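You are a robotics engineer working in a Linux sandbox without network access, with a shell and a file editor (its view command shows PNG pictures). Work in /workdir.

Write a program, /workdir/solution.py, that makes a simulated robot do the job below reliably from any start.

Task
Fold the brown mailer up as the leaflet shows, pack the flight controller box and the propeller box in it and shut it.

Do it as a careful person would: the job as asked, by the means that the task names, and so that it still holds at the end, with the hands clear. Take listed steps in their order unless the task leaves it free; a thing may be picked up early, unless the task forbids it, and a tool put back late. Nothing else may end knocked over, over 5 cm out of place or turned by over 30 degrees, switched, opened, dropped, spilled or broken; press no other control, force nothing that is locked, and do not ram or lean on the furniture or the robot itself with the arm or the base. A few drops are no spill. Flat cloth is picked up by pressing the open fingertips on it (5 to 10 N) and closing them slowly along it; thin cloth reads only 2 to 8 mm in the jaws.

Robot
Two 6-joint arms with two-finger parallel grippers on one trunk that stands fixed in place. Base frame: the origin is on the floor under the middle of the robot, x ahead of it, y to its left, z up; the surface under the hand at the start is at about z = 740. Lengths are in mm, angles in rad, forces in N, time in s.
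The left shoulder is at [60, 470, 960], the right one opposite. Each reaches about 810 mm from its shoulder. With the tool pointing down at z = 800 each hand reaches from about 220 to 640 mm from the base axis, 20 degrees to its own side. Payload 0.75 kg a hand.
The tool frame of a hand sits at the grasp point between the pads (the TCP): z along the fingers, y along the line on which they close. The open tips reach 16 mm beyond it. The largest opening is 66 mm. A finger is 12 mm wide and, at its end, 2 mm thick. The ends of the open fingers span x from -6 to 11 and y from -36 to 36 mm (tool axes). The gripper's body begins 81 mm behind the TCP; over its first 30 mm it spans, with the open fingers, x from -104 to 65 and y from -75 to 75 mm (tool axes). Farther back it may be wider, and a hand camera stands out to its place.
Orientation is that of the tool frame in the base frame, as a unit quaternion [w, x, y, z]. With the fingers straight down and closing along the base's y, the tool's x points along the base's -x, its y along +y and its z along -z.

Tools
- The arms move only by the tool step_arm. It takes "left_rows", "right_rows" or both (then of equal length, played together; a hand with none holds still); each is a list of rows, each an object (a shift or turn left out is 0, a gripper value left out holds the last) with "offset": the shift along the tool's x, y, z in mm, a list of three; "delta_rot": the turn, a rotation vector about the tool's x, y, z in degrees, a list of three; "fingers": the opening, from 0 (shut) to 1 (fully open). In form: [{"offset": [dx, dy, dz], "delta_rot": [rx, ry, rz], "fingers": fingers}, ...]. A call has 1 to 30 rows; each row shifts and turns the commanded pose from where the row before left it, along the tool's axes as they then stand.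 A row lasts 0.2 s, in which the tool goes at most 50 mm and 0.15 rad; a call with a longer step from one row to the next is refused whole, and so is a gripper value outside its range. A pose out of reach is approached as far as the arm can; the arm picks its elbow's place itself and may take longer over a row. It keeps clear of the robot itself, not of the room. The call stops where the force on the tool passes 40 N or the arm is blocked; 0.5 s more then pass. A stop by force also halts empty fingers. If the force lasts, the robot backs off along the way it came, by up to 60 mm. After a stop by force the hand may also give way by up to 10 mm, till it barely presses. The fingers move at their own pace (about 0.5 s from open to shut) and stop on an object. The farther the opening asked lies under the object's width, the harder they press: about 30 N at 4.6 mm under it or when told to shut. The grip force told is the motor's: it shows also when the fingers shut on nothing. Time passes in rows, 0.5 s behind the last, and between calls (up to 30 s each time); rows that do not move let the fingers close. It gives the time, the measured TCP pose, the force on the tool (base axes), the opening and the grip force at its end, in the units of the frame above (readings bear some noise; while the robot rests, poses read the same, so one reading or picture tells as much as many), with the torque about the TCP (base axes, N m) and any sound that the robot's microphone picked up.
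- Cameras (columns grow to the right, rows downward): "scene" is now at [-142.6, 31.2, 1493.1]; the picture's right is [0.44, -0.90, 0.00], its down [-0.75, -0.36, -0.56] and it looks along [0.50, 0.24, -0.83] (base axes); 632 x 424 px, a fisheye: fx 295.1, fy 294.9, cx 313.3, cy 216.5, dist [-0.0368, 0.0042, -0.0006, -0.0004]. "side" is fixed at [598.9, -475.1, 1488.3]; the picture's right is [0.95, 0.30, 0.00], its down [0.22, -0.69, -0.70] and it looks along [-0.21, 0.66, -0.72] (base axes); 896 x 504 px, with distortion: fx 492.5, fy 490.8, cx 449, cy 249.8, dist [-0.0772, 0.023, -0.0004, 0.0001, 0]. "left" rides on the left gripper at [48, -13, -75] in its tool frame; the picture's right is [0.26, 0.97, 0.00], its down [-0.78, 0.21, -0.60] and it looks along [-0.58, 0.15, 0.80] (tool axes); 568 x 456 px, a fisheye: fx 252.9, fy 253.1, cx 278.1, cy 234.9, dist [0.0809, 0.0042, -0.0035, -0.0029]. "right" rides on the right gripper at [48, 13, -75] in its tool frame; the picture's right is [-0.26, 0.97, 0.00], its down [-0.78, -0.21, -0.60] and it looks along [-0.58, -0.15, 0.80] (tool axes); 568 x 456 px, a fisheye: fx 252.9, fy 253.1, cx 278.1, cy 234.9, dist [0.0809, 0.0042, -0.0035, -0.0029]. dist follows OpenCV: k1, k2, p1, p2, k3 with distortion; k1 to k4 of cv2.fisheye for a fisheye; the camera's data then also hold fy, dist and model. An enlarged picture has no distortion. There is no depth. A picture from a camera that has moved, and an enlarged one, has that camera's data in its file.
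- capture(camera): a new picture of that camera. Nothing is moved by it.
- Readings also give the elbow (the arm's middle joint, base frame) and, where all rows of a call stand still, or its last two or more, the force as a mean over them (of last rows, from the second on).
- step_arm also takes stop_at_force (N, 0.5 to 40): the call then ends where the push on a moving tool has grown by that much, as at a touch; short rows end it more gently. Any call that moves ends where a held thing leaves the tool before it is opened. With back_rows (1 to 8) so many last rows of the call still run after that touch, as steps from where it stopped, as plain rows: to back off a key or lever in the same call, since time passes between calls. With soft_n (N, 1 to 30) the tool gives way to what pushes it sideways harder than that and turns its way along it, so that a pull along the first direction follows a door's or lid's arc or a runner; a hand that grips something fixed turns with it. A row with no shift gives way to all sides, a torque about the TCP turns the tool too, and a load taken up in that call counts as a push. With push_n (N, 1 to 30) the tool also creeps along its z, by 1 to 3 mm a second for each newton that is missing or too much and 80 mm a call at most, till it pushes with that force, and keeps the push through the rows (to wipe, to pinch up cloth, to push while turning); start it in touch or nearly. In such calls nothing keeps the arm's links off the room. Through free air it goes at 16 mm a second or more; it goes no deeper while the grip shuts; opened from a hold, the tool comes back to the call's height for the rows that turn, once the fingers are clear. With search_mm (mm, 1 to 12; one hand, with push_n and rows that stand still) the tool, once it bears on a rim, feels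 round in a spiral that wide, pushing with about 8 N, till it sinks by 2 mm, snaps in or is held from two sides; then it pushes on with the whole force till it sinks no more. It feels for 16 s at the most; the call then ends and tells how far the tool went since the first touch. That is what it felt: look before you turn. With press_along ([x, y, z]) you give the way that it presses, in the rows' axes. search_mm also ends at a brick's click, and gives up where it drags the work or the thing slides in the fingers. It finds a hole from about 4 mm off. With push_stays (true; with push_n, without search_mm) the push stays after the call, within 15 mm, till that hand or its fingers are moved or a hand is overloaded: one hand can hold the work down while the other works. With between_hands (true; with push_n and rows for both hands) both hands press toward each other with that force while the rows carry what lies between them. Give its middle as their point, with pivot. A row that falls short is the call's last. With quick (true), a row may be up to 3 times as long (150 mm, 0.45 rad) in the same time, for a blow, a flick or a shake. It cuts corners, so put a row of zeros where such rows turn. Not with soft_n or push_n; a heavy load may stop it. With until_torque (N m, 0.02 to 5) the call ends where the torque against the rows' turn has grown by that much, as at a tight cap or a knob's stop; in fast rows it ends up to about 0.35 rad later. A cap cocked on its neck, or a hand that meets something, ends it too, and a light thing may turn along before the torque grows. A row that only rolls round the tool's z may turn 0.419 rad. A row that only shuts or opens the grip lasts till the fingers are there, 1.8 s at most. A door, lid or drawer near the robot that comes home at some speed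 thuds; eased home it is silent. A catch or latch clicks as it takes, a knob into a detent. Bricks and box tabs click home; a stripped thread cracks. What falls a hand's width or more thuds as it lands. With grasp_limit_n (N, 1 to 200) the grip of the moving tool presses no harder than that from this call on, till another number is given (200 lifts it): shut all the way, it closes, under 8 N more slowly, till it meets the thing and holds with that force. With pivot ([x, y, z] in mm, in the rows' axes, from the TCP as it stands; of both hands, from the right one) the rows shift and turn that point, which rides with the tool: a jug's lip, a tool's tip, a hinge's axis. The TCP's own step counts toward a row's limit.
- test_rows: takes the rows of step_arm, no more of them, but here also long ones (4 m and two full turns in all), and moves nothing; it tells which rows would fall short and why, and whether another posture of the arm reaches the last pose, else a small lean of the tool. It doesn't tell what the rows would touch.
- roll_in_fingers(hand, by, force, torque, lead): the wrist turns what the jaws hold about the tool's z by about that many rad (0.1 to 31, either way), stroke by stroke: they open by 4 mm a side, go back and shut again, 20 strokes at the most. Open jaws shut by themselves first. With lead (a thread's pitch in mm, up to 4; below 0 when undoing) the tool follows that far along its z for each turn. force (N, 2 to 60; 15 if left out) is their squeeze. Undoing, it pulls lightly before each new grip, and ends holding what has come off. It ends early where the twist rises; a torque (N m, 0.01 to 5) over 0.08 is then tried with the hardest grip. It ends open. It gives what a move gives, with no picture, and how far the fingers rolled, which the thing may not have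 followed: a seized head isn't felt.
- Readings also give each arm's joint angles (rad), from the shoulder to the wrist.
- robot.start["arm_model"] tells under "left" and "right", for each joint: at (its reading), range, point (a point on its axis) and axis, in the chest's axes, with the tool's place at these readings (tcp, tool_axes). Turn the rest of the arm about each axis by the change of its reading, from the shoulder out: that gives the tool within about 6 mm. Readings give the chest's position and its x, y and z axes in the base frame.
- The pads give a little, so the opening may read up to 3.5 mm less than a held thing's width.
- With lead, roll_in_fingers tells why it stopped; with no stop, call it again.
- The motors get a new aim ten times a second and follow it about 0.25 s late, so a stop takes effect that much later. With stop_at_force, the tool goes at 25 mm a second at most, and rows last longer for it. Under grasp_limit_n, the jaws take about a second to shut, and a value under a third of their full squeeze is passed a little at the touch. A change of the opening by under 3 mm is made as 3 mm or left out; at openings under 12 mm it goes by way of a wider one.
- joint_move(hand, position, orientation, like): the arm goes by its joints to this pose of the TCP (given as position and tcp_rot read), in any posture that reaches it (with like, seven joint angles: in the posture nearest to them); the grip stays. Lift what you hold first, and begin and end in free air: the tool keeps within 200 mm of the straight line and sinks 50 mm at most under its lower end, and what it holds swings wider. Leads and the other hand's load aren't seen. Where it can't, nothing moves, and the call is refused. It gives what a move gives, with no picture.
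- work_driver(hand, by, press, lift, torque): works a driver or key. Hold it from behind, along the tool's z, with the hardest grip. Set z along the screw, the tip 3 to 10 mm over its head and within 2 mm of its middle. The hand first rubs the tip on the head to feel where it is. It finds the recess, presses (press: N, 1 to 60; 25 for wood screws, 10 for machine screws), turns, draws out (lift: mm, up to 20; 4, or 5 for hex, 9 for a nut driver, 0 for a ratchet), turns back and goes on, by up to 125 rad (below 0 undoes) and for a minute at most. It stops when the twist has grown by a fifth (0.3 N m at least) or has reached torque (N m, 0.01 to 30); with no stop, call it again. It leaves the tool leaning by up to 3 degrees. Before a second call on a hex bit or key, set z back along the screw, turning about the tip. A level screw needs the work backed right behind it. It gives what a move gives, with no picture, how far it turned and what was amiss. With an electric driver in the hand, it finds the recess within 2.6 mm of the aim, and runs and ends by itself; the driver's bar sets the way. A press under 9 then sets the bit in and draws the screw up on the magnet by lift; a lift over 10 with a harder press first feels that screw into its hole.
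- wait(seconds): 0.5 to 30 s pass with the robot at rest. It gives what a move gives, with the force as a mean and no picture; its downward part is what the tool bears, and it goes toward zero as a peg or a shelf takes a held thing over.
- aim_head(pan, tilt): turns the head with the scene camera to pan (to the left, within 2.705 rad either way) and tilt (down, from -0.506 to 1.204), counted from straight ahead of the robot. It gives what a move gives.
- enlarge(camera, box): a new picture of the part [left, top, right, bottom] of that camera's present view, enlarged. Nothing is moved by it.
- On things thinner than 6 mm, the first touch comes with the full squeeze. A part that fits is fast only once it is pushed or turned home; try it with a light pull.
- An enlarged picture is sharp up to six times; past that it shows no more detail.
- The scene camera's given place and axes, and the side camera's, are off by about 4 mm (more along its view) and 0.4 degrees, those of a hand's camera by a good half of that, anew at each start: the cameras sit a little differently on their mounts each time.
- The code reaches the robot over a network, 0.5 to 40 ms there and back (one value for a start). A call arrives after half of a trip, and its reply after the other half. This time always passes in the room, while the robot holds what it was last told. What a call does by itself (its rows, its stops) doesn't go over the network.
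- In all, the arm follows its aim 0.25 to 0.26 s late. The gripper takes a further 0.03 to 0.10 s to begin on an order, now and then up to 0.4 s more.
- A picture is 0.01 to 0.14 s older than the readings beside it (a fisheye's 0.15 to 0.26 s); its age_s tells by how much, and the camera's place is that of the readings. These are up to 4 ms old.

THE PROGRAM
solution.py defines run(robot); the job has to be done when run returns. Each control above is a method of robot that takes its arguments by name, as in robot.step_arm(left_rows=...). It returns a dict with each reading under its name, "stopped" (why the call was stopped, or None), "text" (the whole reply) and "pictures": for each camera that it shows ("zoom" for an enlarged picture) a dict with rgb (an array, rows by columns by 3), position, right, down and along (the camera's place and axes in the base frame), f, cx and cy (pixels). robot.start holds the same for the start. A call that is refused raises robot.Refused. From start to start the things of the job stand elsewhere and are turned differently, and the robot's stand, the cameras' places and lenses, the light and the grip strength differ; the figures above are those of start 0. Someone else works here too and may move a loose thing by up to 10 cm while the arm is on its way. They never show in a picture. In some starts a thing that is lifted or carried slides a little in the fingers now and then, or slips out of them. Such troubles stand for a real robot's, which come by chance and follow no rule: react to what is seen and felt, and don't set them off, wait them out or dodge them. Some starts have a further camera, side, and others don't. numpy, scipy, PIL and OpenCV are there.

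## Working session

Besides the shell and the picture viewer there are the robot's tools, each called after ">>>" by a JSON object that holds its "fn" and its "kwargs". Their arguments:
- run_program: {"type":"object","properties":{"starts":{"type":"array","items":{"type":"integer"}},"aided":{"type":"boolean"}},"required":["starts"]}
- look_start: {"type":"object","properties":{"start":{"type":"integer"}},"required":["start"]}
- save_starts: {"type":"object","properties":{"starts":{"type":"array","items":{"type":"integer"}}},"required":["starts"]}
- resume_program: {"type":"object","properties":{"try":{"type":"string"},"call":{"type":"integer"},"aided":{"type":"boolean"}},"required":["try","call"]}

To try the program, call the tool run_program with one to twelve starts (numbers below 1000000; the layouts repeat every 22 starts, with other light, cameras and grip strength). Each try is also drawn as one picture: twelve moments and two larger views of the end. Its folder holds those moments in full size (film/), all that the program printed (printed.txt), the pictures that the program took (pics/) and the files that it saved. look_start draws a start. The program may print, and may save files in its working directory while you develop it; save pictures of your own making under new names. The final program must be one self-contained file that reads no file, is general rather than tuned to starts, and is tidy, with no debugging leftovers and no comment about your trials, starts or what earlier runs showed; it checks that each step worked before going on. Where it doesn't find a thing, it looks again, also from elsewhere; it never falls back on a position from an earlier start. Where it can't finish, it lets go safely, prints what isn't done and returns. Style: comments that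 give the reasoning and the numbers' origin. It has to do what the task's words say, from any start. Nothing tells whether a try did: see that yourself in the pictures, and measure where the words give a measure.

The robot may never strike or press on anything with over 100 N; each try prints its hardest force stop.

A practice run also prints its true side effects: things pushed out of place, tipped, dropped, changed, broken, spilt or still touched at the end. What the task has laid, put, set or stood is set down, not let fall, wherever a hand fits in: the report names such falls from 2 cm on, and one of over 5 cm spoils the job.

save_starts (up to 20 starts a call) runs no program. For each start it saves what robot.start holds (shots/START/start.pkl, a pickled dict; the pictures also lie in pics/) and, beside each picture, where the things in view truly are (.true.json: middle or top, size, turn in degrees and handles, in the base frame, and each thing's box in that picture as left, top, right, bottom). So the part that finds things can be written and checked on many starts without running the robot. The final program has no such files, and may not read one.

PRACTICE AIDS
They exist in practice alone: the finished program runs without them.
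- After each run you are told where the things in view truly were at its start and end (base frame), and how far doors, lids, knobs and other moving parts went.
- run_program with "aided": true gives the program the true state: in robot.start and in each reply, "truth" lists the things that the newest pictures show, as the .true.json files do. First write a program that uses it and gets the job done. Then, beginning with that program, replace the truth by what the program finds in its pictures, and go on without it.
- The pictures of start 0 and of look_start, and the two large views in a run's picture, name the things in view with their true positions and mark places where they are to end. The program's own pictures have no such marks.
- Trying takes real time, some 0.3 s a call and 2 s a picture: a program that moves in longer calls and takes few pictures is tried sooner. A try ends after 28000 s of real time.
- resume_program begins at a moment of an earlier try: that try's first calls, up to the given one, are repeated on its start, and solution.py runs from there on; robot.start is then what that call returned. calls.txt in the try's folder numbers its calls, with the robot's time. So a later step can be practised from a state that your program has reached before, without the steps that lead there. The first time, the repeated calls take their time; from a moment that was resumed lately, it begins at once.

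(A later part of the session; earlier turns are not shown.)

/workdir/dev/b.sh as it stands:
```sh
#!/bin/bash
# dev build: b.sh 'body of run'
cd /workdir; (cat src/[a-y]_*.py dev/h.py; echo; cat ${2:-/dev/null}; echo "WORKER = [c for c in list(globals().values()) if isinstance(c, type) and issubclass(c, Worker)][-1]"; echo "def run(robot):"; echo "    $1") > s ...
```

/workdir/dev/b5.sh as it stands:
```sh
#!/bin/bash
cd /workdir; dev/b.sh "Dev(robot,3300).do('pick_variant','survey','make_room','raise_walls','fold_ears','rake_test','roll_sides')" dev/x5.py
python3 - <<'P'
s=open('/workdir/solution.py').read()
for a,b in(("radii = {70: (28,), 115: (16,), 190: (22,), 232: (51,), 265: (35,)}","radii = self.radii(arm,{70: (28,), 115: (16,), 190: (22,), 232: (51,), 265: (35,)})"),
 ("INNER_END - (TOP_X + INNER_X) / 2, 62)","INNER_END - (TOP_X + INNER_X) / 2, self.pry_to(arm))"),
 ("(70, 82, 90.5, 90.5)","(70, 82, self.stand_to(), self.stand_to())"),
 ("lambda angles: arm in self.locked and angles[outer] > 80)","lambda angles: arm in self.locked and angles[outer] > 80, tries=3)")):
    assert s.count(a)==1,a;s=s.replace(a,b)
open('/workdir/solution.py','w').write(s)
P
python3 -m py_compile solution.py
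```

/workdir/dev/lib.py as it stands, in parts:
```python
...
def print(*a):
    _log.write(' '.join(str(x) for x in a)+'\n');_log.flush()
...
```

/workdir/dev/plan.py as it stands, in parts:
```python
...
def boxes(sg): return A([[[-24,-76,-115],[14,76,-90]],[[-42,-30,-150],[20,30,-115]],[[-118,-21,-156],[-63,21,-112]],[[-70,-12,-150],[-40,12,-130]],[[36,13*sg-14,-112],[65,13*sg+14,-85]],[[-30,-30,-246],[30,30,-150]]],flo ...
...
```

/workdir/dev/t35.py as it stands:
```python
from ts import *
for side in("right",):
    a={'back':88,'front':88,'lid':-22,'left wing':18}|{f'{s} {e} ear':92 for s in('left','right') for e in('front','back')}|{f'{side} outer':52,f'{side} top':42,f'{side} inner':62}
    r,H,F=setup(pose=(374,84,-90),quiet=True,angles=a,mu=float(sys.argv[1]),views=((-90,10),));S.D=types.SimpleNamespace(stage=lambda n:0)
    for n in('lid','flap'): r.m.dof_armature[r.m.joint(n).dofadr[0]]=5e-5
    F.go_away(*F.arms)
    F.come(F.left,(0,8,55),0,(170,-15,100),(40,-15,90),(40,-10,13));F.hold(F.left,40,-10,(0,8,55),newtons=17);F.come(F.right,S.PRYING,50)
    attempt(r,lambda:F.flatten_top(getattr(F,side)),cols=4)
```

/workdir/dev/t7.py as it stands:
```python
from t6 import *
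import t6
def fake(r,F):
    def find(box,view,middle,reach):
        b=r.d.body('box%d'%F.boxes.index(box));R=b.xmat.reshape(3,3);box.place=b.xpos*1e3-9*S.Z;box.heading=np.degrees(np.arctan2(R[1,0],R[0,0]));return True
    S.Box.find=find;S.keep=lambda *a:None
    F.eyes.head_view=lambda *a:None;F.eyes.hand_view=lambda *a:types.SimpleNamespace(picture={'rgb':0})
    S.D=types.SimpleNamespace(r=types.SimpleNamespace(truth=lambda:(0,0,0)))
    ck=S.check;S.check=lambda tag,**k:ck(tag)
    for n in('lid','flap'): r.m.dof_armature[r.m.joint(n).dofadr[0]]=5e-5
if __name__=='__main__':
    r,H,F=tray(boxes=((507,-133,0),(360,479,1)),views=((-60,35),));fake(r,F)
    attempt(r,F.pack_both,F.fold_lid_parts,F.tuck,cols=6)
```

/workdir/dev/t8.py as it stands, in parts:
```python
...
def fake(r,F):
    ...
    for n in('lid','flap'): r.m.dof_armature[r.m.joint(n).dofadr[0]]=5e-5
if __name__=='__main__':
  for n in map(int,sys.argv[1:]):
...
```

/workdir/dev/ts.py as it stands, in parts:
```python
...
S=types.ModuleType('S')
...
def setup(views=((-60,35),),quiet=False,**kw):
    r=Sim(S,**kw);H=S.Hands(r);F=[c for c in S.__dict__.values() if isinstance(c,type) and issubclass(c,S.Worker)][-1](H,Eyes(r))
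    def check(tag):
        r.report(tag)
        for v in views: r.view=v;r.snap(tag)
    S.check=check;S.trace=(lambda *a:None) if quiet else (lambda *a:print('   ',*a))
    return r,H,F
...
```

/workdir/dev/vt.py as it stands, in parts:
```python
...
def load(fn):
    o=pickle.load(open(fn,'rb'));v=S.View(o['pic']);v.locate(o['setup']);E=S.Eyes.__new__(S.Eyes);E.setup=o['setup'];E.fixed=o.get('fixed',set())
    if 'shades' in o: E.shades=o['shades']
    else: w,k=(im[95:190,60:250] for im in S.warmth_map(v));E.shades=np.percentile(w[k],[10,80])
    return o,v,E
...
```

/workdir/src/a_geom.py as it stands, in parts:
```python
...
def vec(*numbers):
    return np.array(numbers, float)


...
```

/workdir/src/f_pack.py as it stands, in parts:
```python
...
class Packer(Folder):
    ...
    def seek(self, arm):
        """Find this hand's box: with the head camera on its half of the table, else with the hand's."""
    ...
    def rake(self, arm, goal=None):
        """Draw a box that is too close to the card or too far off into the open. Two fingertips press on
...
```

```bash
cd /workdir/dev && cat > t38.py <<'E'
from t8 import *
from multiprocessing import Pool
def one(k):
    a={'back':88,'front':88,'lid':-25,'left wing':18}|{f'{s} {e} ear':92 for s in('left','right') for e in('front','back')}
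    r,H,F=setup(pose=(374,84,-90),quiet=True,angles=a,boxes=((567,-125,0),(400,505,56)));fake(r,F)
    out=[]
    S.trace=lambda *a:out.append(' '.join(map(str,a))) if a[0] in('rake','SNAG') else None
    arm,goal=((F.right,(490,-111)),(F.right,(510,-60)),(F.left,(500,235)),(F.right,(480,-90)),(F.left,(500,215)),(F.left,(480,260)))[k]
    box=F.boxes[arm]
    try:
        F.seek(arm);F.rake(arm,S.vec(*goal,758));F.seek(arm);out.append(f'out {box.place} {box.heading:.0f}')
        F.rake(arm);F.seek(arm);out.append(f'back {box.place} {box.heading:.0f}')
    except Exception as e: out.append('ERR '+repr(e))
    return k,goal,out
if __name__=='__main__':
    with Pool(6) as P:
        for x in P.map(one,range(6)): print(x)
E
timeout 400 python3 t38.py; timeout 200 python3 t35.py 1.0 | cut -c1-220
```

```text
[raked] t10 M(374,84,-90) tilt0 front=88/88 back=85/88 lid=-26/-25 LFE=92/92 LBE=92/92 LW=18/18 RFE=92/92 RBE=92/92
      hits right f~box0 27.8
[raked] t20 M(374,84,-90) tilt0 front=88/88 back=85/88 lid=-26/-25 LFE=92/92 LBE=92/92 LW=18/18 RFE=92/92 RBE=92/92
      hits right f~box0 30.3
[raked] t10 M(374,84,-90) tilt0 front=88/88 back=85/88 lid=-26/-25 LFE=92/92 LBE=92/92 LW=18/18 RFE=92/92 RBE=92/92
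      hits right f~box0 23.5
[raked] t21 M(374,84,-90) tilt0 front=88/88 back=85/88 lid=-26/-25 LFE=92/92 LBE=92/92 LW=18/18 RFE=92/92 RBE=92/92
      hits right f~box0 23.4
[raked] t10 M(374,84,-90) tilt0 front=88/88 back=85/88 lid=-26/-25 LFE=92/92 LBE=92/92 LW=18/18 RFE=92/92 RBE=92/92
      hits right f~box0 20.7
      NEAR right d405~flap 4, right d405~lid 11, right d405~right wing 11
[raked] t23 M(374,84,-90) tilt0 front=88/88 back=85/88 lid=-26/-25 LFE=92/92 LBE=92/92 LW=18/18 RFE=92/92 RBE=92/92
      hits right f~box0 17.7
      NEAR right d405~lid 11, right d405~flap 4, right d405~right wing 11
[raked] t14 M(374,84,-90) tilt0 front=88/88 back=85/88 lid=-26/-25 LFE=92/92 LBE=92/92 LW=18/18 RFE=92/92 RBE=92/92
      hits left f~box1 47.3
[raked] t30 M(374,84,-90) tilt0 front=88/88 back=85/88 lid=-26/-25 LFE=92/92 LBE=92/92 LW=18/18 RFE=92/92 RBE=92/92
      hits left f~box1 28.7
[raked] t15 M(374,84,-90) tilt0 front=88/88 back=85/88 lid=-26/-25 LFE=92/92 LBE=92/92 LW=18/18 RFE=92/92 RBE=92/92
      hits left f~box1 57.6
      NEAR left rail~left wing 6
[raked] t32 M(374,84,-90) tilt0 front=88/88 back=85/88 lid=-26/-25 LFE=92/92 LBE=92/92 LW=18/18 RFE=92/92 RBE=92/92
      hits left f~box1 30.4
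      NEAR left rail~left wing 6
[raked] t16 M(374,84,-90) tilt0 front=88/88 back=85/88 lid=-26/-25 LFE=92/92 LBE=92/92 LW=18/18 RFE=92/92 RBE=92/92
      hits left f~box1 40.4
      NEAR left rail~left wing 0
[raked] t35 M(374,84,-90) tilt0 front=88/88 back=85/88 lid=-24/-23 LFE=92/92 LBE=92/92 LW=18/18 RFE=92/92 RBE=92/92
      hits left f~box1 35.7, left f~left wing 0.3
      NEAR left rail~left wing 0
(0, (490, -111), ['rake [ 567. -125.  758.] 25 -120.0', 'out [ 514.8 -114.7  740. ] -5', 'rake [ 514.8 -114.7  758. ] 25 -120.0', 'back [ 542.  -125.2  740. ] -4'])
(1, (510, -60), ['rake [ 567. -125.  758.] 25 -90.0', 'out [514.8 -58.3 740. ] -2', 'rake [514.8 -58.3 758. ] 25 -90.0', 'back [528.6 -80.6 740. ] -3'])
(2, (500, 235), ['rake [400. 505. 758.] 25 120.0', 'out [513.2 269.9 740. ] 64', 'rake [513.2 269.9 758. ] 25 120.0', 'back [475.4 348.  740. ] 75'])
(3, (480, -90), ['rake [ 567. -125.  758.] 25 -120.0', 'out [507.5 -96.5 740. ] -4', 'rake [507.5 -96.5 758. ] 25 -120.0', 'back [ 541.2 -118.2  740. ] -5'])
(4, (500, 215), ['rake [400. 505. 758.] 36 120.0', 'out [517.3 237.2 740. ] 57', 'rake [517.3 237.2 758. ] 25 90.0', 'back [475.3 332.9 740. ] 72'])
(5, (480, 260), ['rake [400. 505. 758.] 25 120.0', 'out [494.1 287.1 740. ] 60', 'rake [494.1 287.1 758. ] 25 120.0', 'back [462.3 357.6 740. ] 70'])
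[up] t21 M(374,84,-90) tilt0 front=88/88 back=86/88 lid=-23/-22 LFE=92/92 LBE=92/92 LW=18/18 RFE=92/92 RBE=92/92 RO=90/52 RT=42/42 RI=62/62
      hits left f~base 17.9, right f~right outer 2.5
[ridge] t29 M(374,84,-90) tilt0 front=88/88 back=86/88 lid=-23/-22 LFE=92/92 LBE=92/92 LW=18/18 RFE=89/92 RBE=89/92 RO=88/52 RT=94/51 RI=58/62
      hits left f~base 17.0, right f~right outer 13.1, right f~right inner 23.3, right f~right top 9.3
[off] t31 M(374,84,-90) tilt0 front=88/88 back=86/88 lid=-23/-22 LFE=92/92 LBE=92/92 LW=18/18 RFE=92/92 RBE=90/92 RO=83/52 RT=56/52 RI=71/62
      hits left f~base 16.5, right f~right outer 24.9, right f~right top 19.9, right f~right inner 22.7
real 1.1 calls 11
```

```bash
cd /workdir && dev/b5.sh && grep -n "def run" -A2 solution.py | tail -3 && python3 - <<'E'
import pickle,numpy as np
st=pickle.load(open('/workdir/shots/0/start.pkl','rb'));print(list(st['pictures']),type(st['pictures']['scene']['rgb']))
E
```

```text
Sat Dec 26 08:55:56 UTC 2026
1879:def run(robot):
1880-    Dev(robot,3300).do('pick_variant','survey','make_room','raise_walls','fold_ears','rake_test','roll_sides')
['scene', 'right', 'left', 'side'] <class 'numpy.ndarray'>
```

>>> {"fn": "run_program", "kwargs": {"starts": [300,301,302,303,304,305,306,307,308,309,310,311], "aided": true}}

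```text
start 300: the program crashed; ended at 3 s after 3 calls; force stops 0; side effects: none; picture: runs/059_start300/film.png
truly, at the start (base frame, mm): brown mailer middle [329.0, 149.0, 741.0], turned -62.0 degrees; flight controller box middle [305.0, -109.0, 749.0], turned 17.0 degrees; brown mailer inside top [333.0, 151.0, 743.0], turned -62.0 degrees; propeller box middle [367.0, 506.0, 749.0], turned -17.0 degrees; brown mailer right front ear middle [308.0, 7.0, 741.0], turned to -0.0 degrees (shut 90.0, open 0.0); brown mailer right outer wall middle [389.0, 39.0, 741.0], turned to -0.0 degrees (shut 90.0, open 0.0); brown mailer front wall middle [252.0, 107.0, 741.0], turned to 0.0 degrees (shut 90.0, open 0.0); brown mailer right wall top middle [405.0, 9.0, 741.0], turned to 0.0 degrees (shut 90.0, open 0.0); brown mailer right inner wall middle [422.0, -22.0, 741.0], turned to 0.0 degrees (shut 90.0, open 0.0); brown mailer right back ear middle [460.0, 89.0, 741.0], turned to 0.0 degrees (shut 90.0, open 0.0); small blue pack middle [248.0, -193.0, 749.0], turned -88.0 degrees; small white pack middle [328.0, -193.0, 749.0], turned -86.0 degrees; brown mailer back wall middle [407.0, 191.0, 741.0], turned to -0.0 degrees (shut 90.0, open 0.0); brown mailer left front ear middle [198.0, 209.0, 741.0], turned to -0.0 degrees (shut 90.0, open 0.0); brown mailer left lid wing middle [433.0, 325.0, 741.0], turned to 0.0 degrees (shut 90.0, open 0.0); small red pack middle [248.0, -245.0, 749.0], turned -87.0 degrees
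truly, at the end (base frame, mm): brown mailer middle [329.0, 149.0, 741.0], turned -62.0 degrees; flight controller box middle [305.0, -109.0, 749.0], turned 17.0 degrees; brown mailer inside top [333.0, 151.0, 743.0], turned -62.0 degrees; propeller box middle [367.0, 506.0, 749.0], turned -17.0 degrees; brown mailer right front ear middle [308.0, 7.0, 741.0], turned to -0.0 degrees (shut 90.0, open 0.0); brown mailer right outer wall middle [389.0, 39.0, 741.0], turned to -0.0 degrees (shut 90.0, open 0.0); brown mailer front wall middle [252.0, 107.0, 741.0], turned to 0.0 degrees (shut 90.0, open 0.0); brown mailer right wall top middle [405.0, 9.0, 741.0], turned to 0.0 degrees (shut 90.0, open 0.0); brown mailer right inner wall middle [422.0, -22.0, 741.0], turned to 0.0 degrees (shut 90.0, open 0.0); brown mailer right back ear middle [460.0, 89.0, 741.0], turned to 0.0 degrees (shut 90.0, open 0.0); small blue pack middle [248.0, -193.0, 749.0], turned -88.0 degrees; small white pack middle [328.0, -193.0, 749.0], turned -86.0 degrees; brown mailer back wall middle [407.0, 191.0, 741.0], turned to -0.0 degrees (shut 90.0, open 0.0); brown mailer left front ear middle [198.0, 209.0, 741.0], turned to -0.0 degrees (shut 90.0, open 0.0); brown mailer left lid wing middle [433.0, 325.0, 741.0], turned to 0.0 degrees (shut 90.0, open 0.0); small red pack middle [248.0, -245.0, 749.0], turned -87.0 degrees
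truly, parts that move: brown mailer right front ear turns from 90 (shut) to 0 (open) degrees: -0 at the start, -0 to -0 on the way, -0 at the end; brown mailer right outer wall turns from 90 (shut) to 0 (open) degrees: -0 at the start, -0 to -0 on the way, -0 at the end; brown mailer front wall turns from 90 (shut) to 0 (open) degrees: 0 at the start, 0 to 0 on the way, 0 at the end; brown mailer right wall top turns from 90 (shut) to 0 (open) degrees: 0 at the start, 0 to 0 on the way, 0 at the end; brown mailer right inner wall turns from 90 (shut) to 0 (open) degrees: 0 at the start, 0 to 0 on the way, 0 at the end; brown mailer right back ear turns from 90 (shut) to 0 (open) degrees: 0 at the start, 0 to 0 on the way, 0 at the end; brown mailer back wall turns from 90 (shut) to 0 (open) degrees: -0 at the start, -0 to -0 on the way, -0 at the end; brown mailer left front ear turns from 90 (shut) to 0 (open) degrees: -0 at the start, -0 to -0 on the way, -0 at the end
Traceback (most recent call last):
  File "solution.py", line 1838, in do
    (getattr(s.F,f) if isinstance(f,str) else f)();s.stage(f if isinstance(f,str) else f.__name__)
                                                   ~~~~~~~^^^^^^^^^^^^^^^^^^^^^^^^^^^^^^^^^^^^^^^^
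  File "solution.py", line 1811, in stage
    pickle.dump(dict(n=s.r.n,reading=s.H.reading,left=s.H.left.__dict__,right=s.H.right.__dict__,side=s.side,locked=[a.name for a in s.F.locked],short=s.F.short,wide=s.E.wide.picture,mailer=(*m.origin[:2],m.heading,m.angles),
                                                                                                                                                                                                ^^^^^^^^
AttributeError: 'NoneType' object has no attribute 'origin'

During handling of the above exception, another exception occurred:

Traceback (most recent call last):
  File "solution.py", line 1880, in run
    Dev(robot,3300).do('pick_variant','survey','make_room','raise_walls','fold_ears','rake_test','roll_sides')
    ~~~~~~~~~~~~~~~~~~^^^^^^^^^^^^^^^^^^^^^^^^^^^^^^^^^^^^^^^^^^^^^^^^^^^^^^^^^^^^^^^^^^^^^^^^^^^^^^^^^^^^^^^^
  File "solution.py", line 1840, in do
    trace(traceback.format_exc(limit=-4));s.check('ERR')
                                          ~~~~~~~^^^^^^^
  File "solution.py", line 1815, in check
    v=s.E.head_view(s.E.mailer.origin+s.E.mailer.axes@vec(0,20,z),half);M,ang,other=s.r.truth();ims=[v.picture['rgb']]
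                    ^^^^^^^^^^^^^^^^^
AttributeError: 'NoneType' object has no attribute 'origin'

start 301: the program crashed; ended at 3 s after 3 calls; force stops 0; side effects: none; picture: runs/059_start301/film.png
truly, at the start (base frame, mm): brown mailer middle [373.0, 161.0, 741.0], turned -71.0 degrees; flight controller box middle [300.0, -116.0, 749.0], turned -42.0 degrees; brown mailer inside top [376.0, 163.0, 743.0], turned -71.0 degrees; propeller box middle [361.0, 454.0, 749.0], turned -14.0 degrees; brown mailer right front ear middle [328.0, 24.0, 741.0], turned to -0.0 degrees (shut 90.0, open 0.0); brown mailer front wall middle [290.0, 133.0, 741.0], turned to 0.0 degrees (shut 90.0, open 0.0); brown mailer right outer wall middle [413.0, 43.0, 741.0], turned to -0.0 degrees (shut 90.0, open 0.0); brown mailer right wall top middle [424.0, 10.0, 741.0], turned to 0.0 degrees (shut 90.0, open 0.0); brown mailer right inner wall middle [436.0, -22.0, 741.0], turned to 0.0 degrees (shut 90.0, open 0.0); brown mailer left back ear middle [417.0, 298.0, 741.0], turned to 0.0 degrees (shut 90.0, open 0.0); brown mailer left inner wall middle [309.0, 345.0, 741.0], turned to 0.0 degrees (shut 90.0, open 0.0); brown mailer left wall top middle [321.0, 312.0, 741.0], turned to 0.0 degrees (shut 90.0, open 0.0); brown mailer left lid wing middle [504.0, 318.0, 741.0], turned to 0.0 degrees (shut 90.0, open 0.0); brown mailer left outer wall middle [332.0, 280.0, 741.0], turned to -0.0 degrees (shut 90.0, open 0.0); brown mailer left front ear middle [253.0, 242.0, 741.0], turned to -0.0 degrees (shut 90.0, open 0.0); brown mailer right back ear middle [492.0, 81.0, 741.0], turned to 0.0 degrees (shut 90.0, open 0.0)
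truly, at the end (base frame, mm): brown mailer middle [373.0, 161.0, 741.0], turned -71.0 degrees; flight controller box middle [300.0, -116.0, 749.0], turned -42.0 degrees; brown mailer inside top [376.0, 163.0, 743.0], turned -71.0 degrees; propeller box middle [361.0, 454.0, 749.0], turned -14.0 degrees; brown mailer right front ear middle [328.0, 24.0, 741.0], turned to -0.0 degrees (shut 90.0, open 0.0); brown mailer front wall middle [290.0, 133.0, 741.0], turned to 0.0 degrees (shut 90.0, open 0.0); brown mailer right outer wall middle [413.0, 43.0, 741.0], turned to -0.0 degrees (shut 90.0, open 0.0); brown mailer right wall top middle [424.0, 10.0, 741.0], turned to 0.0 degrees (shut 90.0, open 0.0); brown mailer right inner wall middle [436.0, -22.0, 741.0], turned to 0.0 degrees (shut 90.0, open 0.0); brown mailer left back ear middle [417.0, 298.0, 741.0], turned to 0.0 degrees (shut 90.0, open 0.0); brown mailer left inner wall middle [309.0, 345.0, 741.0], turned to 0.0 degrees (shut 90.0, open 0.0); brown mailer left wall top middle [321.0, 312.0, 741.0], turned to 0.0 degrees (shut 90.0, open 0.0); brown mailer left lid wing middle [504.0, 318.0, 741.0], turned to 0.0 degrees (shut 90.0, open 0.0); brown mailer left outer wall middle [332.0, 280.0, 741.0], turned to -0.0 degrees (shut 90.0, open 0.0); brown mailer left front ear middle [253.0, 242.0, 741.0], turned to -0.0 degrees (shut 90.0, open 0.0); brown mailer right back ear middle [492.0, 81.0, 741.0], turned to 0.0 degrees (shut 90.0, open 0.0)
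truly, parts that move: brown mailer right front ear turns from 90 (shut) to 0 (open) degrees: -0 at the start, -0 to -0 on the way, -0 at the end; brown mailer front wall turns from 90 (shut) to 0 (open) degrees: 0 at the start, 0 to 0 on the way, 0 at the end; brown mailer right outer wall turns from 90 (shut) to 0 (open) degrees: -0 at the start, -0 to -0 on the way, -0 at the end; brown mailer right wall top turns from 90 (shut) to 0 (open) degrees: 0 at the start, 0 to 0 on the way, 0 at the end; brown mailer right inner wall turns from 90 (shut) to 0 (open) degrees: 0 at the start, 0 to 0 on the way, 0 at the end; brown mailer left back ear turns from 90 (shut) to 0 (open) degrees: 0 at the start, 0 to 0 on the way, 0 at the end; brown mailer left inner wall turns from 90 (shut) to 0 (open) degrees: 0 at the start, 0 to 0 on the way, 0 at the end; brown mailer left wall top turns from 90 (shut) to 0 (open) degrees: 0 at the start, 0 to 0 on the way, 0 at the end
Traceback (most recent call last):
  File "solution.py", line 1838, in do
    (getattr(s.F,f) if isinstance(f,str) else f)();s.stage(f if isinstance(f,str) else f.__name__)
                                                   ~~~~~~~^^^^^^^^^^^^^^^^^^^^^^^^^^^^^^^^^^^^^^^^
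  File "solution.py", line 1811, in stage
    pickle.dump(dict(n=s.r.n,reading=s.H.reading,left=s.H.left.__dict__,right=s.H.right.__dict__,side=s.side,locked=[a.name for a in s.F.locked],short=s.F.short,wide=s.E.wide.picture,mailer=(*m.origin[:2],m.heading,m.angles),
                                                                                                                                                                                                ^^^^^^^^
AttributeError: 'NoneType' object has no attribute 'origin'

During handling of the above exception, another exception occurred:

Traceback (most recent call last):
  File "solution.py", line 1880, in run
    Dev(robot,3300).do('pick_variant','survey','make_room','raise_walls','fold_ears','rake_test','roll_sides')
    ~~~~~~~~~~~~~~~~~~^^^^^^^^^^^^^^^^^^^^^^^^^^^^^^^^^^^^^^^^^^^^^^^^^^^^^^^^^^^^^^^^^^^^^^^^^^^^^^^^^^^^^^^^
  File "solution.py", line 1840, in do
    trace(traceback.format_exc(limit=-4));s.check('ERR')
                                          ~~~~~~~^^^^^^^
  File "solution.py", line 1815, in check
    v=s.E.head_view(s.E.mailer.origin+s.E.mailer.axes@vec(0,20,z),half);M,ang,other=s.r.truth();ims=[v.picture['rgb']]
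                    ^^^^^^^^^^^^^^^^^
AttributeError: 'NoneType' object has no attribute 'origin'

start 302: the program crashed; ended at 3 s after 3 calls; force stops 0; side effects: none; picture: runs/059_start302/film.png
truly, at the start (base frame, mm): brown mailer middle [372.0, 79.0, 741.0], turned -61.0 degrees; flight controller box middle [295.0, -166.0, 749.0], turned -104.0 degrees; brown mailer inside top [375.0, 81.0, 743.0], turned -61.0 degrees; propeller box middle [341.0, 465.0, 749.0], turned 19.0 degrees; brown mailer right front ear middle [352.0, -64.0, 741.0], turned to -0.0 degrees (shut 90.0, open 0.0); brown mailer right outer wall middle [433.0, -30.0, 741.0], turned to -0.0 degrees (shut 90.0, open 0.0); brown mailer front wall middle [295.0, 36.0, 741.0], turned to 0.0 degrees (shut 90.0, open 0.0); brown mailer right wall top middle [450.0, -60.0, 741.0], turned to 0.0 degrees (shut 90.0, open 0.0); brown mailer right inner wall middle [466.0, -90.0, 741.0], turned to 0.0 degrees (shut 90.0, open 0.0); brown mailer right back ear middle [503.0, 21.0, 741.0], turned to 0.0 degrees (shut 90.0, open 0.0); brown mailer back wall middle [448.0, 122.0, 741.0], turned to -0.0 degrees (shut 90.0, open 0.0); brown mailer left front ear middle [240.0, 137.0, 741.0], turned to -0.0 degrees (shut 90.0, open 0.0); small white pack middle [378.0, -243.0, 749.0], turned -86.0 degrees; small blue pack middle [298.0, -243.0, 749.0], turned -88.0 degrees; brown mailer left outer wall middle [310.0, 188.0, 741.0], turned to -0.0 degrees (shut 90.0, open 0.0); brown mailer left inner wall middle [277.0, 248.0, 741.0], turned to 0.0 degrees (shut 90.0, open 0.0)
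truly, at the end (base frame, mm): brown mailer middle [372.0, 79.0, 741.0], turned -61.0 degrees; flight controller box middle [295.0, -166.0, 749.0], turned -104.0 degrees; brown mailer inside top [375.0, 81.0, 743.0], turned -61.0 degrees; propeller box middle [341.0, 465.0, 749.0], turned 19.0 degrees; brown mailer right front ear middle [352.0, -64.0, 741.0], turned to -0.0 degrees (shut 90.0, open 0.0); brown mailer right outer wall middle [433.0, -30.0, 741.0], turned to -0.0 degrees (shut 90.0, open 0.0); brown mailer front wall middle [295.0, 36.0, 741.0], turned to 0.0 degrees (shut 90.0, open 0.0); brown mailer right wall top middle [450.0, -60.0, 741.0], turned to 0.0 degrees (shut 90.0, open 0.0); brown mailer right inner wall middle [466.0, -90.0, 741.0], turned to 0.0 degrees (shut 90.0, open 0.0); brown mailer right back ear middle [503.0, 21.0, 741.0], turned to 0.0 degrees (shut 90.0, open 0.0); brown mailer back wall middle [448.0, 122.0, 741.0], turned to -0.0 degrees (shut 90.0, open 0.0); brown mailer left front ear middle [240.0, 137.0, 741.0], turned to -0.0 degrees (shut 90.0, open 0.0); small white pack middle [378.0, -243.0, 749.0], turned -86.0 degrees; small blue pack middle [298.0, -243.0, 749.0], turned -88.0 degrees; brown mailer left outer wall middle [310.0, 188.0, 741.0], turned to -0.0 degrees (shut 90.0, open 0.0); brown mailer left inner wall middle [277.0, 248.0, 741.0], turned to 0.0 degrees (shut 90.0, open 0.0)
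truly, parts that move: brown mailer right front ear turns from 90 (shut) to 0 (open) degrees: -0 at the start, -0 to -0 on the way, -0 at the end; brown mailer right outer wall turns from 90 (shut) to 0 (open) degrees: -0 at the start, -0 to -0 on the way, -0 at the end; brown mailer front wall turns from 90 (shut) to 0 (open) degrees: 0 at the start, 0 to 0 on the way, 0 at the end; brown mailer right wall top turns from 90 (shut) to 0 (open) degrees: 0 at the start, 0 to 0 on the way, 0 at the end; brown mailer right inner wall turns from 90 (shut) to 0 (open) degrees: 0 at the start, 0 to 0 on the way, 0 at the end; brown mailer right back ear turns from 90 (shut) to 0 (open) degrees: 0 at the start, 0 to 0 on the way, 0 at the end; brown mailer back wall turns from 90 (shut) to 0 (open) degrees: -0 at the start, -0 to -0 on the way, -0 at the end; brown mailer left front ear turns from 90 (shut) to 0 (open) degrees: -0 at the start, -0 to -0 on the way, -0 at the end
Traceback (most recent call last):
  File "solution.py", line 1838, in do
    (getattr(s.F,f) if isinstance(f,str) else f)();s.stage(f if isinstance(f,str) else f.__name__)
                                                   ~~~~~~~^^^^^^^^^^^^^^^^^^^^^^^^^^^^^^^^^^^^^^^^
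  File "solution.py", line 1811, in stage
    pickle.dump(dict(n=s.r.n,reading=s.H.reading,left=s.H.left.__dict__,right=s.H.right.__dict__,side=s.side,locked=[a.name for a in s.F.locked],short=s.F.short,wide=s.E.wide.picture,mailer=(*m.origin[:2],m.heading,m.angles),
                                                                                                                                                                                                ^^^^^^^^
AttributeError: 'NoneType' object has no attribute 'origin'

During handling of the above exception, another exception occurred:

Traceback (most recent call last):
  File "solution.py", line 1880, in run
    Dev(robot,3300).do('pick_variant','survey','make_room','raise_walls','fold_ears','rake_test','roll_sides')
    ~~~~~~~~~~~~~~~~~~^^^^^^^^^^^^^^^^^^^^^^^^^^^^^^^^^^^^^^^^^^^^^^^^^^^^^^^^^^^^^^^^^^^^^^^^^^^^^^^^^^^^^^^^
  File "solution.py", line 1840, in do
    trace(traceback.format_exc(limit=-4));s.check('ERR')
                                          ~~~~~~~^^^^^^^
  File "solution.py", line 1815, in check
    v=s.E.head_view(s.E.mailer.origin+s.E.mailer.axes@vec(0,20,z),half);M,ang,other=s.r.truth();ims=[v.picture['rgb']]
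                    ^^^^^^^^^^^^^^^^^
AttributeError: 'NoneType' object has no attribute 'origin'

start 303: the program crashed; ended at 3 s after 3 calls; force stops 0; side effects: none; picture: runs/059_start303/film.png
truly, at the start (base frame, mm): brown mailer middle [360.0, 110.0, 741.0], turned -112.0 degrees; flight controller box middle [398.0, -146.0, 749.0], turned 117.0 degrees; brown mailer inside top [363.0, 109.0, 743.0], turned -112.0 degrees; propeller box middle [283.0, 364.0, 749.0], turned -66.0 degrees; brown mailer right wall top middle [300.0, -38.0, 741.0], turned to 0.0 degrees (shut 90.0, open 0.0); brown mailer right inner wall middle [287.0, -70.0, 741.0], turned to 0.0 degrees (shut 90.0, open 0.0); brown mailer right back ear middle [397.0, -29.0, 741.0], turned to 0.0 degrees (shut 90.0, open 0.0); brown mailer right outer wall middle [313.0, -6.0, 741.0], turned to -0.0 degrees (shut 90.0, open 0.0); brown mailer right lid wing middle [483.0, -53.0, 741.0], turned to 0.0 degrees (shut 90.0, open 0.0); brown mailer left inner wall middle [432.0, 290.0, 741.0], turned to 0.0 degrees (shut 90.0, open 0.0); brown mailer right front ear middle [236.0, 36.0, 741.0], turned to -0.0 degrees (shut 90.0, open 0.0); brown mailer left wall top middle [419.0, 259.0, 741.0], turned to 0.0 degrees (shut 90.0, open 0.0); brown mailer back wall middle [441.0, 77.0, 741.0], turned to -0.0 degrees (shut 90.0, open 0.0); small white pack middle [378.0, -243.0, 749.0], turned -86.0 degrees; small blue pack middle [298.0, -243.0, 749.0], turned -88.0 degrees; brown mailer left front ear middle [322.0, 249.0, 741.0], turned to -0.0 degrees (shut 90.0, open 0.0)
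truly, at the end (base frame, mm): brown mailer middle [360.0, 110.0, 741.0], turned -112.0 degrees; flight controller box middle [398.0, -146.0, 749.0], turned 117.0 degrees; brown mailer inside top [363.0, 109.0, 743.0], turned -112.0 degrees; propeller box middle [283.0, 364.0, 749.0], turned -66.0 degrees; brown mailer right wall top middle [300.0, -38.0, 741.0], turned to 0.0 degrees (shut 90.0, open 0.0); brown mailer right inner wall middle [287.0, -70.0, 741.0], turned to 0.0 degrees (shut 90.0, open 0.0); brown mailer right back ear middle [397.0, -29.0, 741.0], turned to 0.0 degrees (shut 90.0, open 0.0); brown mailer right outer wall middle [313.0, -6.0, 741.0], turned to -0.0 degrees (shut 90.0, open 0.0); brown mailer right lid wing middle [483.0, -53.0, 741.0], turned to 0.0 degrees (shut 90.0, open 0.0); brown mailer left inner wall middle [432.0, 290.0, 741.0], turned to 0.0 degrees (shut 90.0, open 0.0); brown mailer right front ear middle [236.0, 36.0, 741.0], turned to -0.0 degrees (shut 90.0, open 0.0); brown mailer left wall top middle [419.0, 259.0, 741.0], turned to 0.0 degrees (shut 90.0, open 0.0); brown mailer back wall middle [441.0, 77.0, 741.0], turned to -0.0 degrees (shut 90.0, open 0.0); small white pack middle [378.0, -243.0, 749.0], turned -86.0 degrees; small blue pack middle [298.0, -243.0, 749.0], turned -88.0 degrees; brown mailer left front ear middle [322.0, 249.0, 741.0], turned to -0.0 degrees (shut 90.0, open 0.0)
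truly, parts that move: brown mailer right wall top turns from 90 (shut) to 0 (open) degrees: 0 at the start, 0 to 0 on the way, 0 at the end; brown mailer right inner wall turns from 90 (shut) to 0 (open) degrees: 0 at the start, 0 to 0 on the way, 0 at the end; brown mailer right back ear turns from 90 (shut) to 0 (open) degrees: 0 at the start, 0 to 0 on the way, 0 at the end; brown mailer right outer wall turns from 90 (shut) to 0 (open) degrees: -0 at the start, -0 to -0 on the way, -0 at the end; brown mailer right lid wing turns from 90 (shut) to 0 (open) degrees: 0 at the start, 0 to 0 on the way, 0 at the end; brown mailer left inner wall turns from 90 (shut) to 0 (open) degrees: 0 at the start, 0 to 0 on the way, 0 at the end; brown mailer right front ear turns from 90 (shut) to 0 (open) degrees: -0 at the start, -0 to -0 on the way, -0 at the end; brown mailer left wall top turns from 90 (shut) to 0 (open) degrees: 0 at the start, 0 to 0 on the way, 0 at the end
Traceback (most recent call last):
  File "solution.py", line 1838, in do
    (getattr(s.F,f) if isinstance(f,str) else f)();s.stage(f if isinstance(f,str) else f.__name__)
                                                   ~~~~~~~^^^^^^^^^^^^^^^^^^^^^^^^^^^^^^^^^^^^^^^^
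  File "solution.py", line 1811, in stage
    pickle.dump(dict(n=s.r.n,reading=s.H.reading,left=s.H.left.__dict__,right=s.H.right.__dict__,side=s.side,locked=[a.name for a in s.F.locked],short=s.F.short,wide=s.E.wide.picture,mailer=(*m.origin[:2],m.heading,m.angles),
                                                                                                                                                                                                ^^^^^^^^
AttributeError: 'NoneType' object has no attribute 'origin'

During handling of the above exception, another exception occurred:

Traceback (most recent call last):
  File "solution.py", line 1880, in run
    Dev(robot,3300).do('pick_variant','survey','make_room','raise_walls','fold_ears','rake_test','roll_sides')
    ~~~~~~~~~~~~~~~~~~^^^^^^^^^^^^^^^^^^^^^^^^^^^^^^^^^^^^^^^^^^^^^^^^^^^^^^^^^^^^^^^^^^^^^^^^^^^^^^^^^^^^^^^^
  File "solution.py", line 1840, in do
    trace(traceback.format_exc(limit=-4));s.check('ERR')
                                          ~~~~~~~^^^^^^^
  File "solution.py", line 1815, in check
    v=s.E.head_view(s.E.mailer.origin+s.E.mailer.axes@vec(0,20,z),half);M,ang,other=s.r.truth();ims=[v.picture['rgb']]
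                    ^^^^^^^^^^^^^^^^^
AttributeError: 'NoneType' object has no attribute 'origin'

start 304: the program crashed; ended at 3 s after 3 calls; force stops 0; side effects: none; picture: runs/059_start304/film.png
truly, at the start (base frame, mm): brown mailer middle [399.0, 131.0, 741.0], turned -45.0 degrees; flight controller box middle [331.0, -158.0, 749.0], turned -141.0 degrees; brown mailer inside top [402.0, 134.0, 743.0], turned -45.0 degrees; propeller box middle [350.0, 441.0, 749.0], turned -125.0 degrees; brown mailer front wall middle [338.0, 69.0, 741.0], turned to 0.0 degrees (shut 90.0, open 0.0); brown mailer right front ear middle [420.0, -11.0, 741.0], turned to -0.0 degrees (shut 90.0, open 0.0); brown mailer left front ear middle [257.0, 151.0, 741.0], turned to -0.0 degrees (shut 90.0, open 0.0); brown mailer right outer wall middle [488.0, 43.0, 741.0], turned to -0.0 degrees (shut 90.0, open 0.0); brown mailer left outer wall middle [310.0, 219.0, 741.0], turned to -0.0 degrees (shut 90.0, open 0.0); brown mailer right wall top middle [513.0, 19.0, 741.0], turned to 0.0 degrees (shut 90.0, open 0.0); small blue pack middle [298.0, -243.0, 749.0], turned -88.0 degrees; small white pack middle [378.0, -243.0, 749.0], turned -86.0 degrees; brown mailer right inner wall middle [537.0, -5.0, 741.0], turned to 0.0 degrees (shut 90.0, open 0.0); brown mailer left wall top middle [286.0, 244.0, 741.0], turned to 0.0 degrees (shut 90.0, open 0.0); brown mailer left back ear middle [379.0, 274.0, 741.0], turned to 0.0 degrees (shut 90.0, open 0.0); brown mailer back wall middle [461.0, 194.0, 741.0], turned to -0.0 degrees (shut 90.0, open 0.0)
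truly, at the end (base frame, mm): brown mailer middle [399.0, 131.0, 741.0], turned -45.0 degrees; flight controller box middle [331.0, -158.0, 749.0], turned -141.0 degrees; brown mailer inside top [402.0, 134.0, 743.0], turned -45.0 degrees; propeller box middle [350.0, 441.0, 749.0], turned -125.0 degrees; brown mailer front wall middle [338.0, 69.0, 741.0], turned to 0.0 degrees (shut 90.0, open 0.0); brown mailer right front ear middle [420.0, -11.0, 741.0], turned to -0.0 degrees (shut 90.0, open 0.0); brown mailer left front ear middle [257.0, 151.0, 741.0], turned to -0.0 degrees (shut 90.0, open 0.0); brown mailer right outer wall middle [488.0, 43.0, 741.0], turned to -0.0 degrees (shut 90.0, open 0.0); brown mailer left outer wall middle [310.0, 219.0, 741.0], turned to -0.0 degrees (shut 90.0, open 0.0); brown mailer right wall top middle [513.0, 19.0, 741.0], turned to 0.0 degrees (shut 90.0, open 0.0); small blue pack middle [298.0, -243.0, 749.0], turned -88.0 degrees; small white pack middle [378.0, -243.0, 749.0], turned -86.0 degrees; brown mailer right inner wall middle [537.0, -5.0, 741.0], turned to 0.0 degrees (shut 90.0, open 0.0); brown mailer left wall top middle [286.0, 244.0, 741.0], turned to 0.0 degrees (shut 90.0, open 0.0); brown mailer left back ear middle [379.0, 274.0, 741.0], turned to 0.0 degrees (shut 90.0, open 0.0); brown mailer back wall middle [461.0, 194.0, 741.0], turned to -0.0 degrees (shut 90.0, open 0.0)
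truly, parts that move: brown mailer front wall turns from 90 (shut) to 0 (open) degrees: 0 at the start, 0 to 0 on the way, 0 at the end; brown mailer right front ear turns from 90 (shut) to 0 (open) degrees: -0 at the start, -0 to -0 on the way, -0 at the end; brown mailer left front ear turns from 90 (shut) to 0 (open) degrees: -0 at the start, -0 to -0 on the way, -0 at the end; brown mailer right outer wall turns from 90 (shut) to 0 (open) degrees: -0 at the start, -0 to -0 on the way, -0 at the end; brown mailer left outer wall turns from 90 (shut) to 0 (open) degrees: -0 at the start, -0 to -0 on the way, -0 at the end; brown mailer right wall top turns from 90 (shut) to 0 (open) degrees: 0 at the start, 0 to 0 on the way, 0 at the end; brown mailer right inner wall turns from 90 (shut) to 0 (open) degrees: 0 at the start, 0 to 0 on the way, 0 at the end; brown mailer left wall top turns from 90 (shut) to 0 (open) degrees: 0 at the start, 0 to 0 on the way, 0 at the end
Traceback (most recent call last):
  File "solution.py", line 1838, in do
    (getattr(s.F,f) if isinstance(f,str) else f)();s.stage(f if isinstance(f,str) else f.__name__)
                                                   ~~~~~~~^^^^^^^^^^^^^^^^^^^^^^^^^^^^^^^^^^^^^^^^
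  File "solution.py", line 1811, in stage
    pickle.dump(dict(n=s.r.n,reading=s.H.reading,left=s.H.left.__dict__,right=s.H.right.__dict__,side=s.side,locked=[a.name for a in s.F.locked],short=s.F.short,wide=s.E.wide.picture,mailer=(*m.origin[:2],m.heading,m.angles),
                                                                                                                                                                                                ^^^^^^^^
AttributeError: 'NoneType' object has no attribute 'origin'

During handling of the above exception, another exception occurred:

Traceback (most recent call last):
  File "solution.py", line 1880, in run
    Dev(robot,3300).do('pick_variant','survey','make_room','raise_walls','fold_ears','rake_test','roll_sides')
    ~~~~~~~~~~~~~~~~~~^^^^^^^^^^^^^^^^^^^^^^^^^^^^^^^^^^^^^^^^^^^^^^^^^^^^^^^^^^^^^^^^^^^^^^^^^^^^^^^^^^^^^^^^
  File "solution.py", line 1840, in do
    trace(traceback.format_exc(limit=-4));s.check('ERR')
                                          ~~~~~~~^^^^^^^
  File "solution.py", line 1815, in check
    v=s.E.head_view(s.E.mailer.origin+s.E.mailer.axes@vec(0,20,z),half);M,ang,other=s.r.truth();ims=[v.picture['rgb']]
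                    ^^^^^^^^^^^^^^^^^
AttributeError: 'NoneType' object has no attribute 'origin'

start 305: the program crashed; ended at 3 s after 3 calls; force stops 0; side effects: none; picture: runs/059_start305/film.png
truly, at the start (base frame, mm): brown mailer middle [328.0, 109.0, 741.0], turned -121.0 degrees; flight controller box middle [388.0, -170.0, 749.0], turned -22.0 degrees; brown mailer inside top [331.0, 107.0, 743.0], turned -121.0 degrees; propeller box middle [324.0, 376.0, 749.0], turned -22.0 degrees; brown mailer left front ear middle [313.0, 252.0, 741.0], turned to -0.0 degrees (shut 90.0, open 0.0); brown mailer left outer wall middle [392.0, 216.0, 741.0], turned to -0.0 degrees (shut 90.0, open 0.0); brown mailer left wall top middle [410.0, 246.0, 741.0], turned to 0.0 degrees (shut 90.0, open 0.0); brown mailer left inner wall middle [428.0, 276.0, 741.0], turned to 0.0 degrees (shut 90.0, open 0.0); brown mailer right wall top middle [245.0, -28.0, 741.0], turned to 0.0 degrees (shut 90.0, open 0.0); brown mailer front wall middle [252.0, 154.0, 741.0], turned to 0.0 degrees (shut 90.0, open 0.0); brown mailer right outer wall middle [263.0, 2.0, 741.0], turned to -0.0 degrees (shut 90.0, open 0.0); brown mailer right inner wall middle [228.0, -57.0, 741.0], turned to 0.0 degrees (shut 90.0, open 0.0); brown mailer right back ear middle [343.0, -34.0, 741.0], turned to 0.0 degrees (shut 90.0, open 0.0); brown mailer left back ear middle [461.0, 163.0, 741.0], turned to 0.0 degrees (shut 90.0, open 0.0); brown mailer right front ear middle [194.0, 55.0, 741.0], turned to -0.0 degrees (shut 90.0, open 0.0); brown mailer right lid wing middle [423.0, -71.0, 741.0], turned to 0.0 degrees (shut 90.0, open 0.0)
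truly, at the end (base frame, mm): brown mailer middle [328.0, 109.0, 741.0], turned -121.0 degrees; flight controller box middle [388.0, -170.0, 749.0], turned -22.0 degrees; brown mailer inside top [331.0, 107.0, 743.0], turned -121.0 degrees; propeller box middle [324.0, 376.0, 749.0], turned -22.0 degrees; brown mailer left front ear middle [313.0, 252.0, 741.0], turned to -0.0 degrees (shut 90.0, open 0.0); brown mailer left outer wall middle [392.0, 216.0, 741.0], turned to -0.0 degrees (shut 90.0, open 0.0); brown mailer left wall top middle [410.0, 246.0, 741.0], turned to 0.0 degrees (shut 90.0, open 0.0); brown mailer left inner wall middle [428.0, 276.0, 741.0], turned to 0.0 degrees (shut 90.0, open 0.0); brown mailer right wall top middle [245.0, -28.0, 741.0], turned to 0.0 degrees (shut 90.0, open 0.0); brown mailer front wall middle [252.0, 154.0, 741.0], turned to 0.0 degrees (shut 90.0, open 0.0); brown mailer right outer wall middle [263.0, 2.0, 741.0], turned to -0.0 degrees (shut 90.0, open 0.0); brown mailer right inner wall middle [228.0, -57.0, 741.0], turned to 0.0 degrees (shut 90.0, open 0.0); brown mailer right back ear middle [343.0, -34.0, 741.0], turned to 0.0 degrees (shut 90.0, open 0.0); brown mailer left back ear middle [461.0, 163.0, 741.0], turned to 0.0 degrees (shut 90.0, open 0.0); brown mailer right front ear middle [194.0, 55.0, 741.0], turned to -0.0 degrees (shut 90.0, open 0.0); brown mailer right lid wing middle [423.0, -71.0, 741.0], turned to 0.0 degrees (shut 90.0, open 0.0)
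truly, parts that move: brown mailer left front ear turns from 90 (shut) to 0 (open) degrees: -0 at the start, -0 to -0 on the way, -0 at the end; brown mailer left outer wall turns from 90 (shut) to 0 (open) degrees: -0 at the start, -0 to -0 on the way, -0 at the end; brown mailer left wall top turns from 90 (shut) to 0 (open) degrees: 0 at the start, 0 to 0 on the way, 0 at the end; brown mailer left inner wall turns from 90 (shut) to 0 (open) degrees: 0 at the start, 0 to 0 on the way, 0 at the end; brown mailer right wall top turns from 90 (shut) to 0 (open) degrees: 0 at the start, 0 to 0 on the way, 0 at the end; brown mailer front wall turns from 90 (shut) to 0 (open) degrees: 0 at the start, 0 to 0 on the way, 0 at the end; brown mailer right outer wall turns from 90 (shut) to 0 (open) degrees: -0 at the start, -0 to -0 on the way, -0 at the end; brown mailer right inner wall turns from 90 (shut) to 0 (open) degrees: 0 at the start, 0 to 0 on the way, 0 at the end
Traceback (most recent call last):
  File "solution.py", line 1838, in do
    (getattr(s.F,f) if isinstance(f,str) else f)();s.stage(f if isinstance(f,str) else f.__name__)
                                                   ~~~~~~~^^^^^^^^^^^^^^^^^^^^^^^^^^^^^^^^^^^^^^^^
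  File "solution.py", line 1811, in stage
    pickle.dump(dict(n=s.r.n,reading=s.H.reading,left=s.H.left.__dict__,right=s.H.right.__dict__,side=s.side,locked=[a.name for a in s.F.locked],short=s.F.short,wide=s.E.wide.picture,mailer=(*m.origin[:2],m.heading,m.angles),
                                                                                                                                                                                                ^^^^^^^^
AttributeError: 'NoneType' object has no attribute 'origin'

During handling of the above exception, another exception occurred:

Traceback (most recent call last):
  File "solution.py", line 1880, in run
    Dev(robot,3300).do('pick_variant','survey','make_room','raise_walls','fold_ears','rake_test','roll_sides')
    ~~~~~~~~~~~~~~~~~~^^^^^^^^^^^^^^^^^^^^^^^^^^^^^^^^^^^^^^^^^^^^^^^^^^^^^^^^^^^^^^^^^^^^^^^^^^^^^^^^^^^^^^^^
  File "solution.py", line 1840, in do
    trace(traceback.format_exc(limit=-4));s.check('ERR')
                                          ~~~~~~~^^^^^^^
  File "solution.py", line 1815, in check
    v=s.E.head_view(s.E.mailer.origin+s.E.mailer.axes@vec(0,20,z),half);M,ang,other=s.r.truth();ims=[v.picture['rgb']]
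                    ^^^^^^^^^^^^^^^^^
AttributeError: 'NoneType' object has no attribute 'origin'

start 306: the program crashed; ended at 3 s after 3 calls; force stops 0; side effects: none; picture: runs/059_start306/film.png
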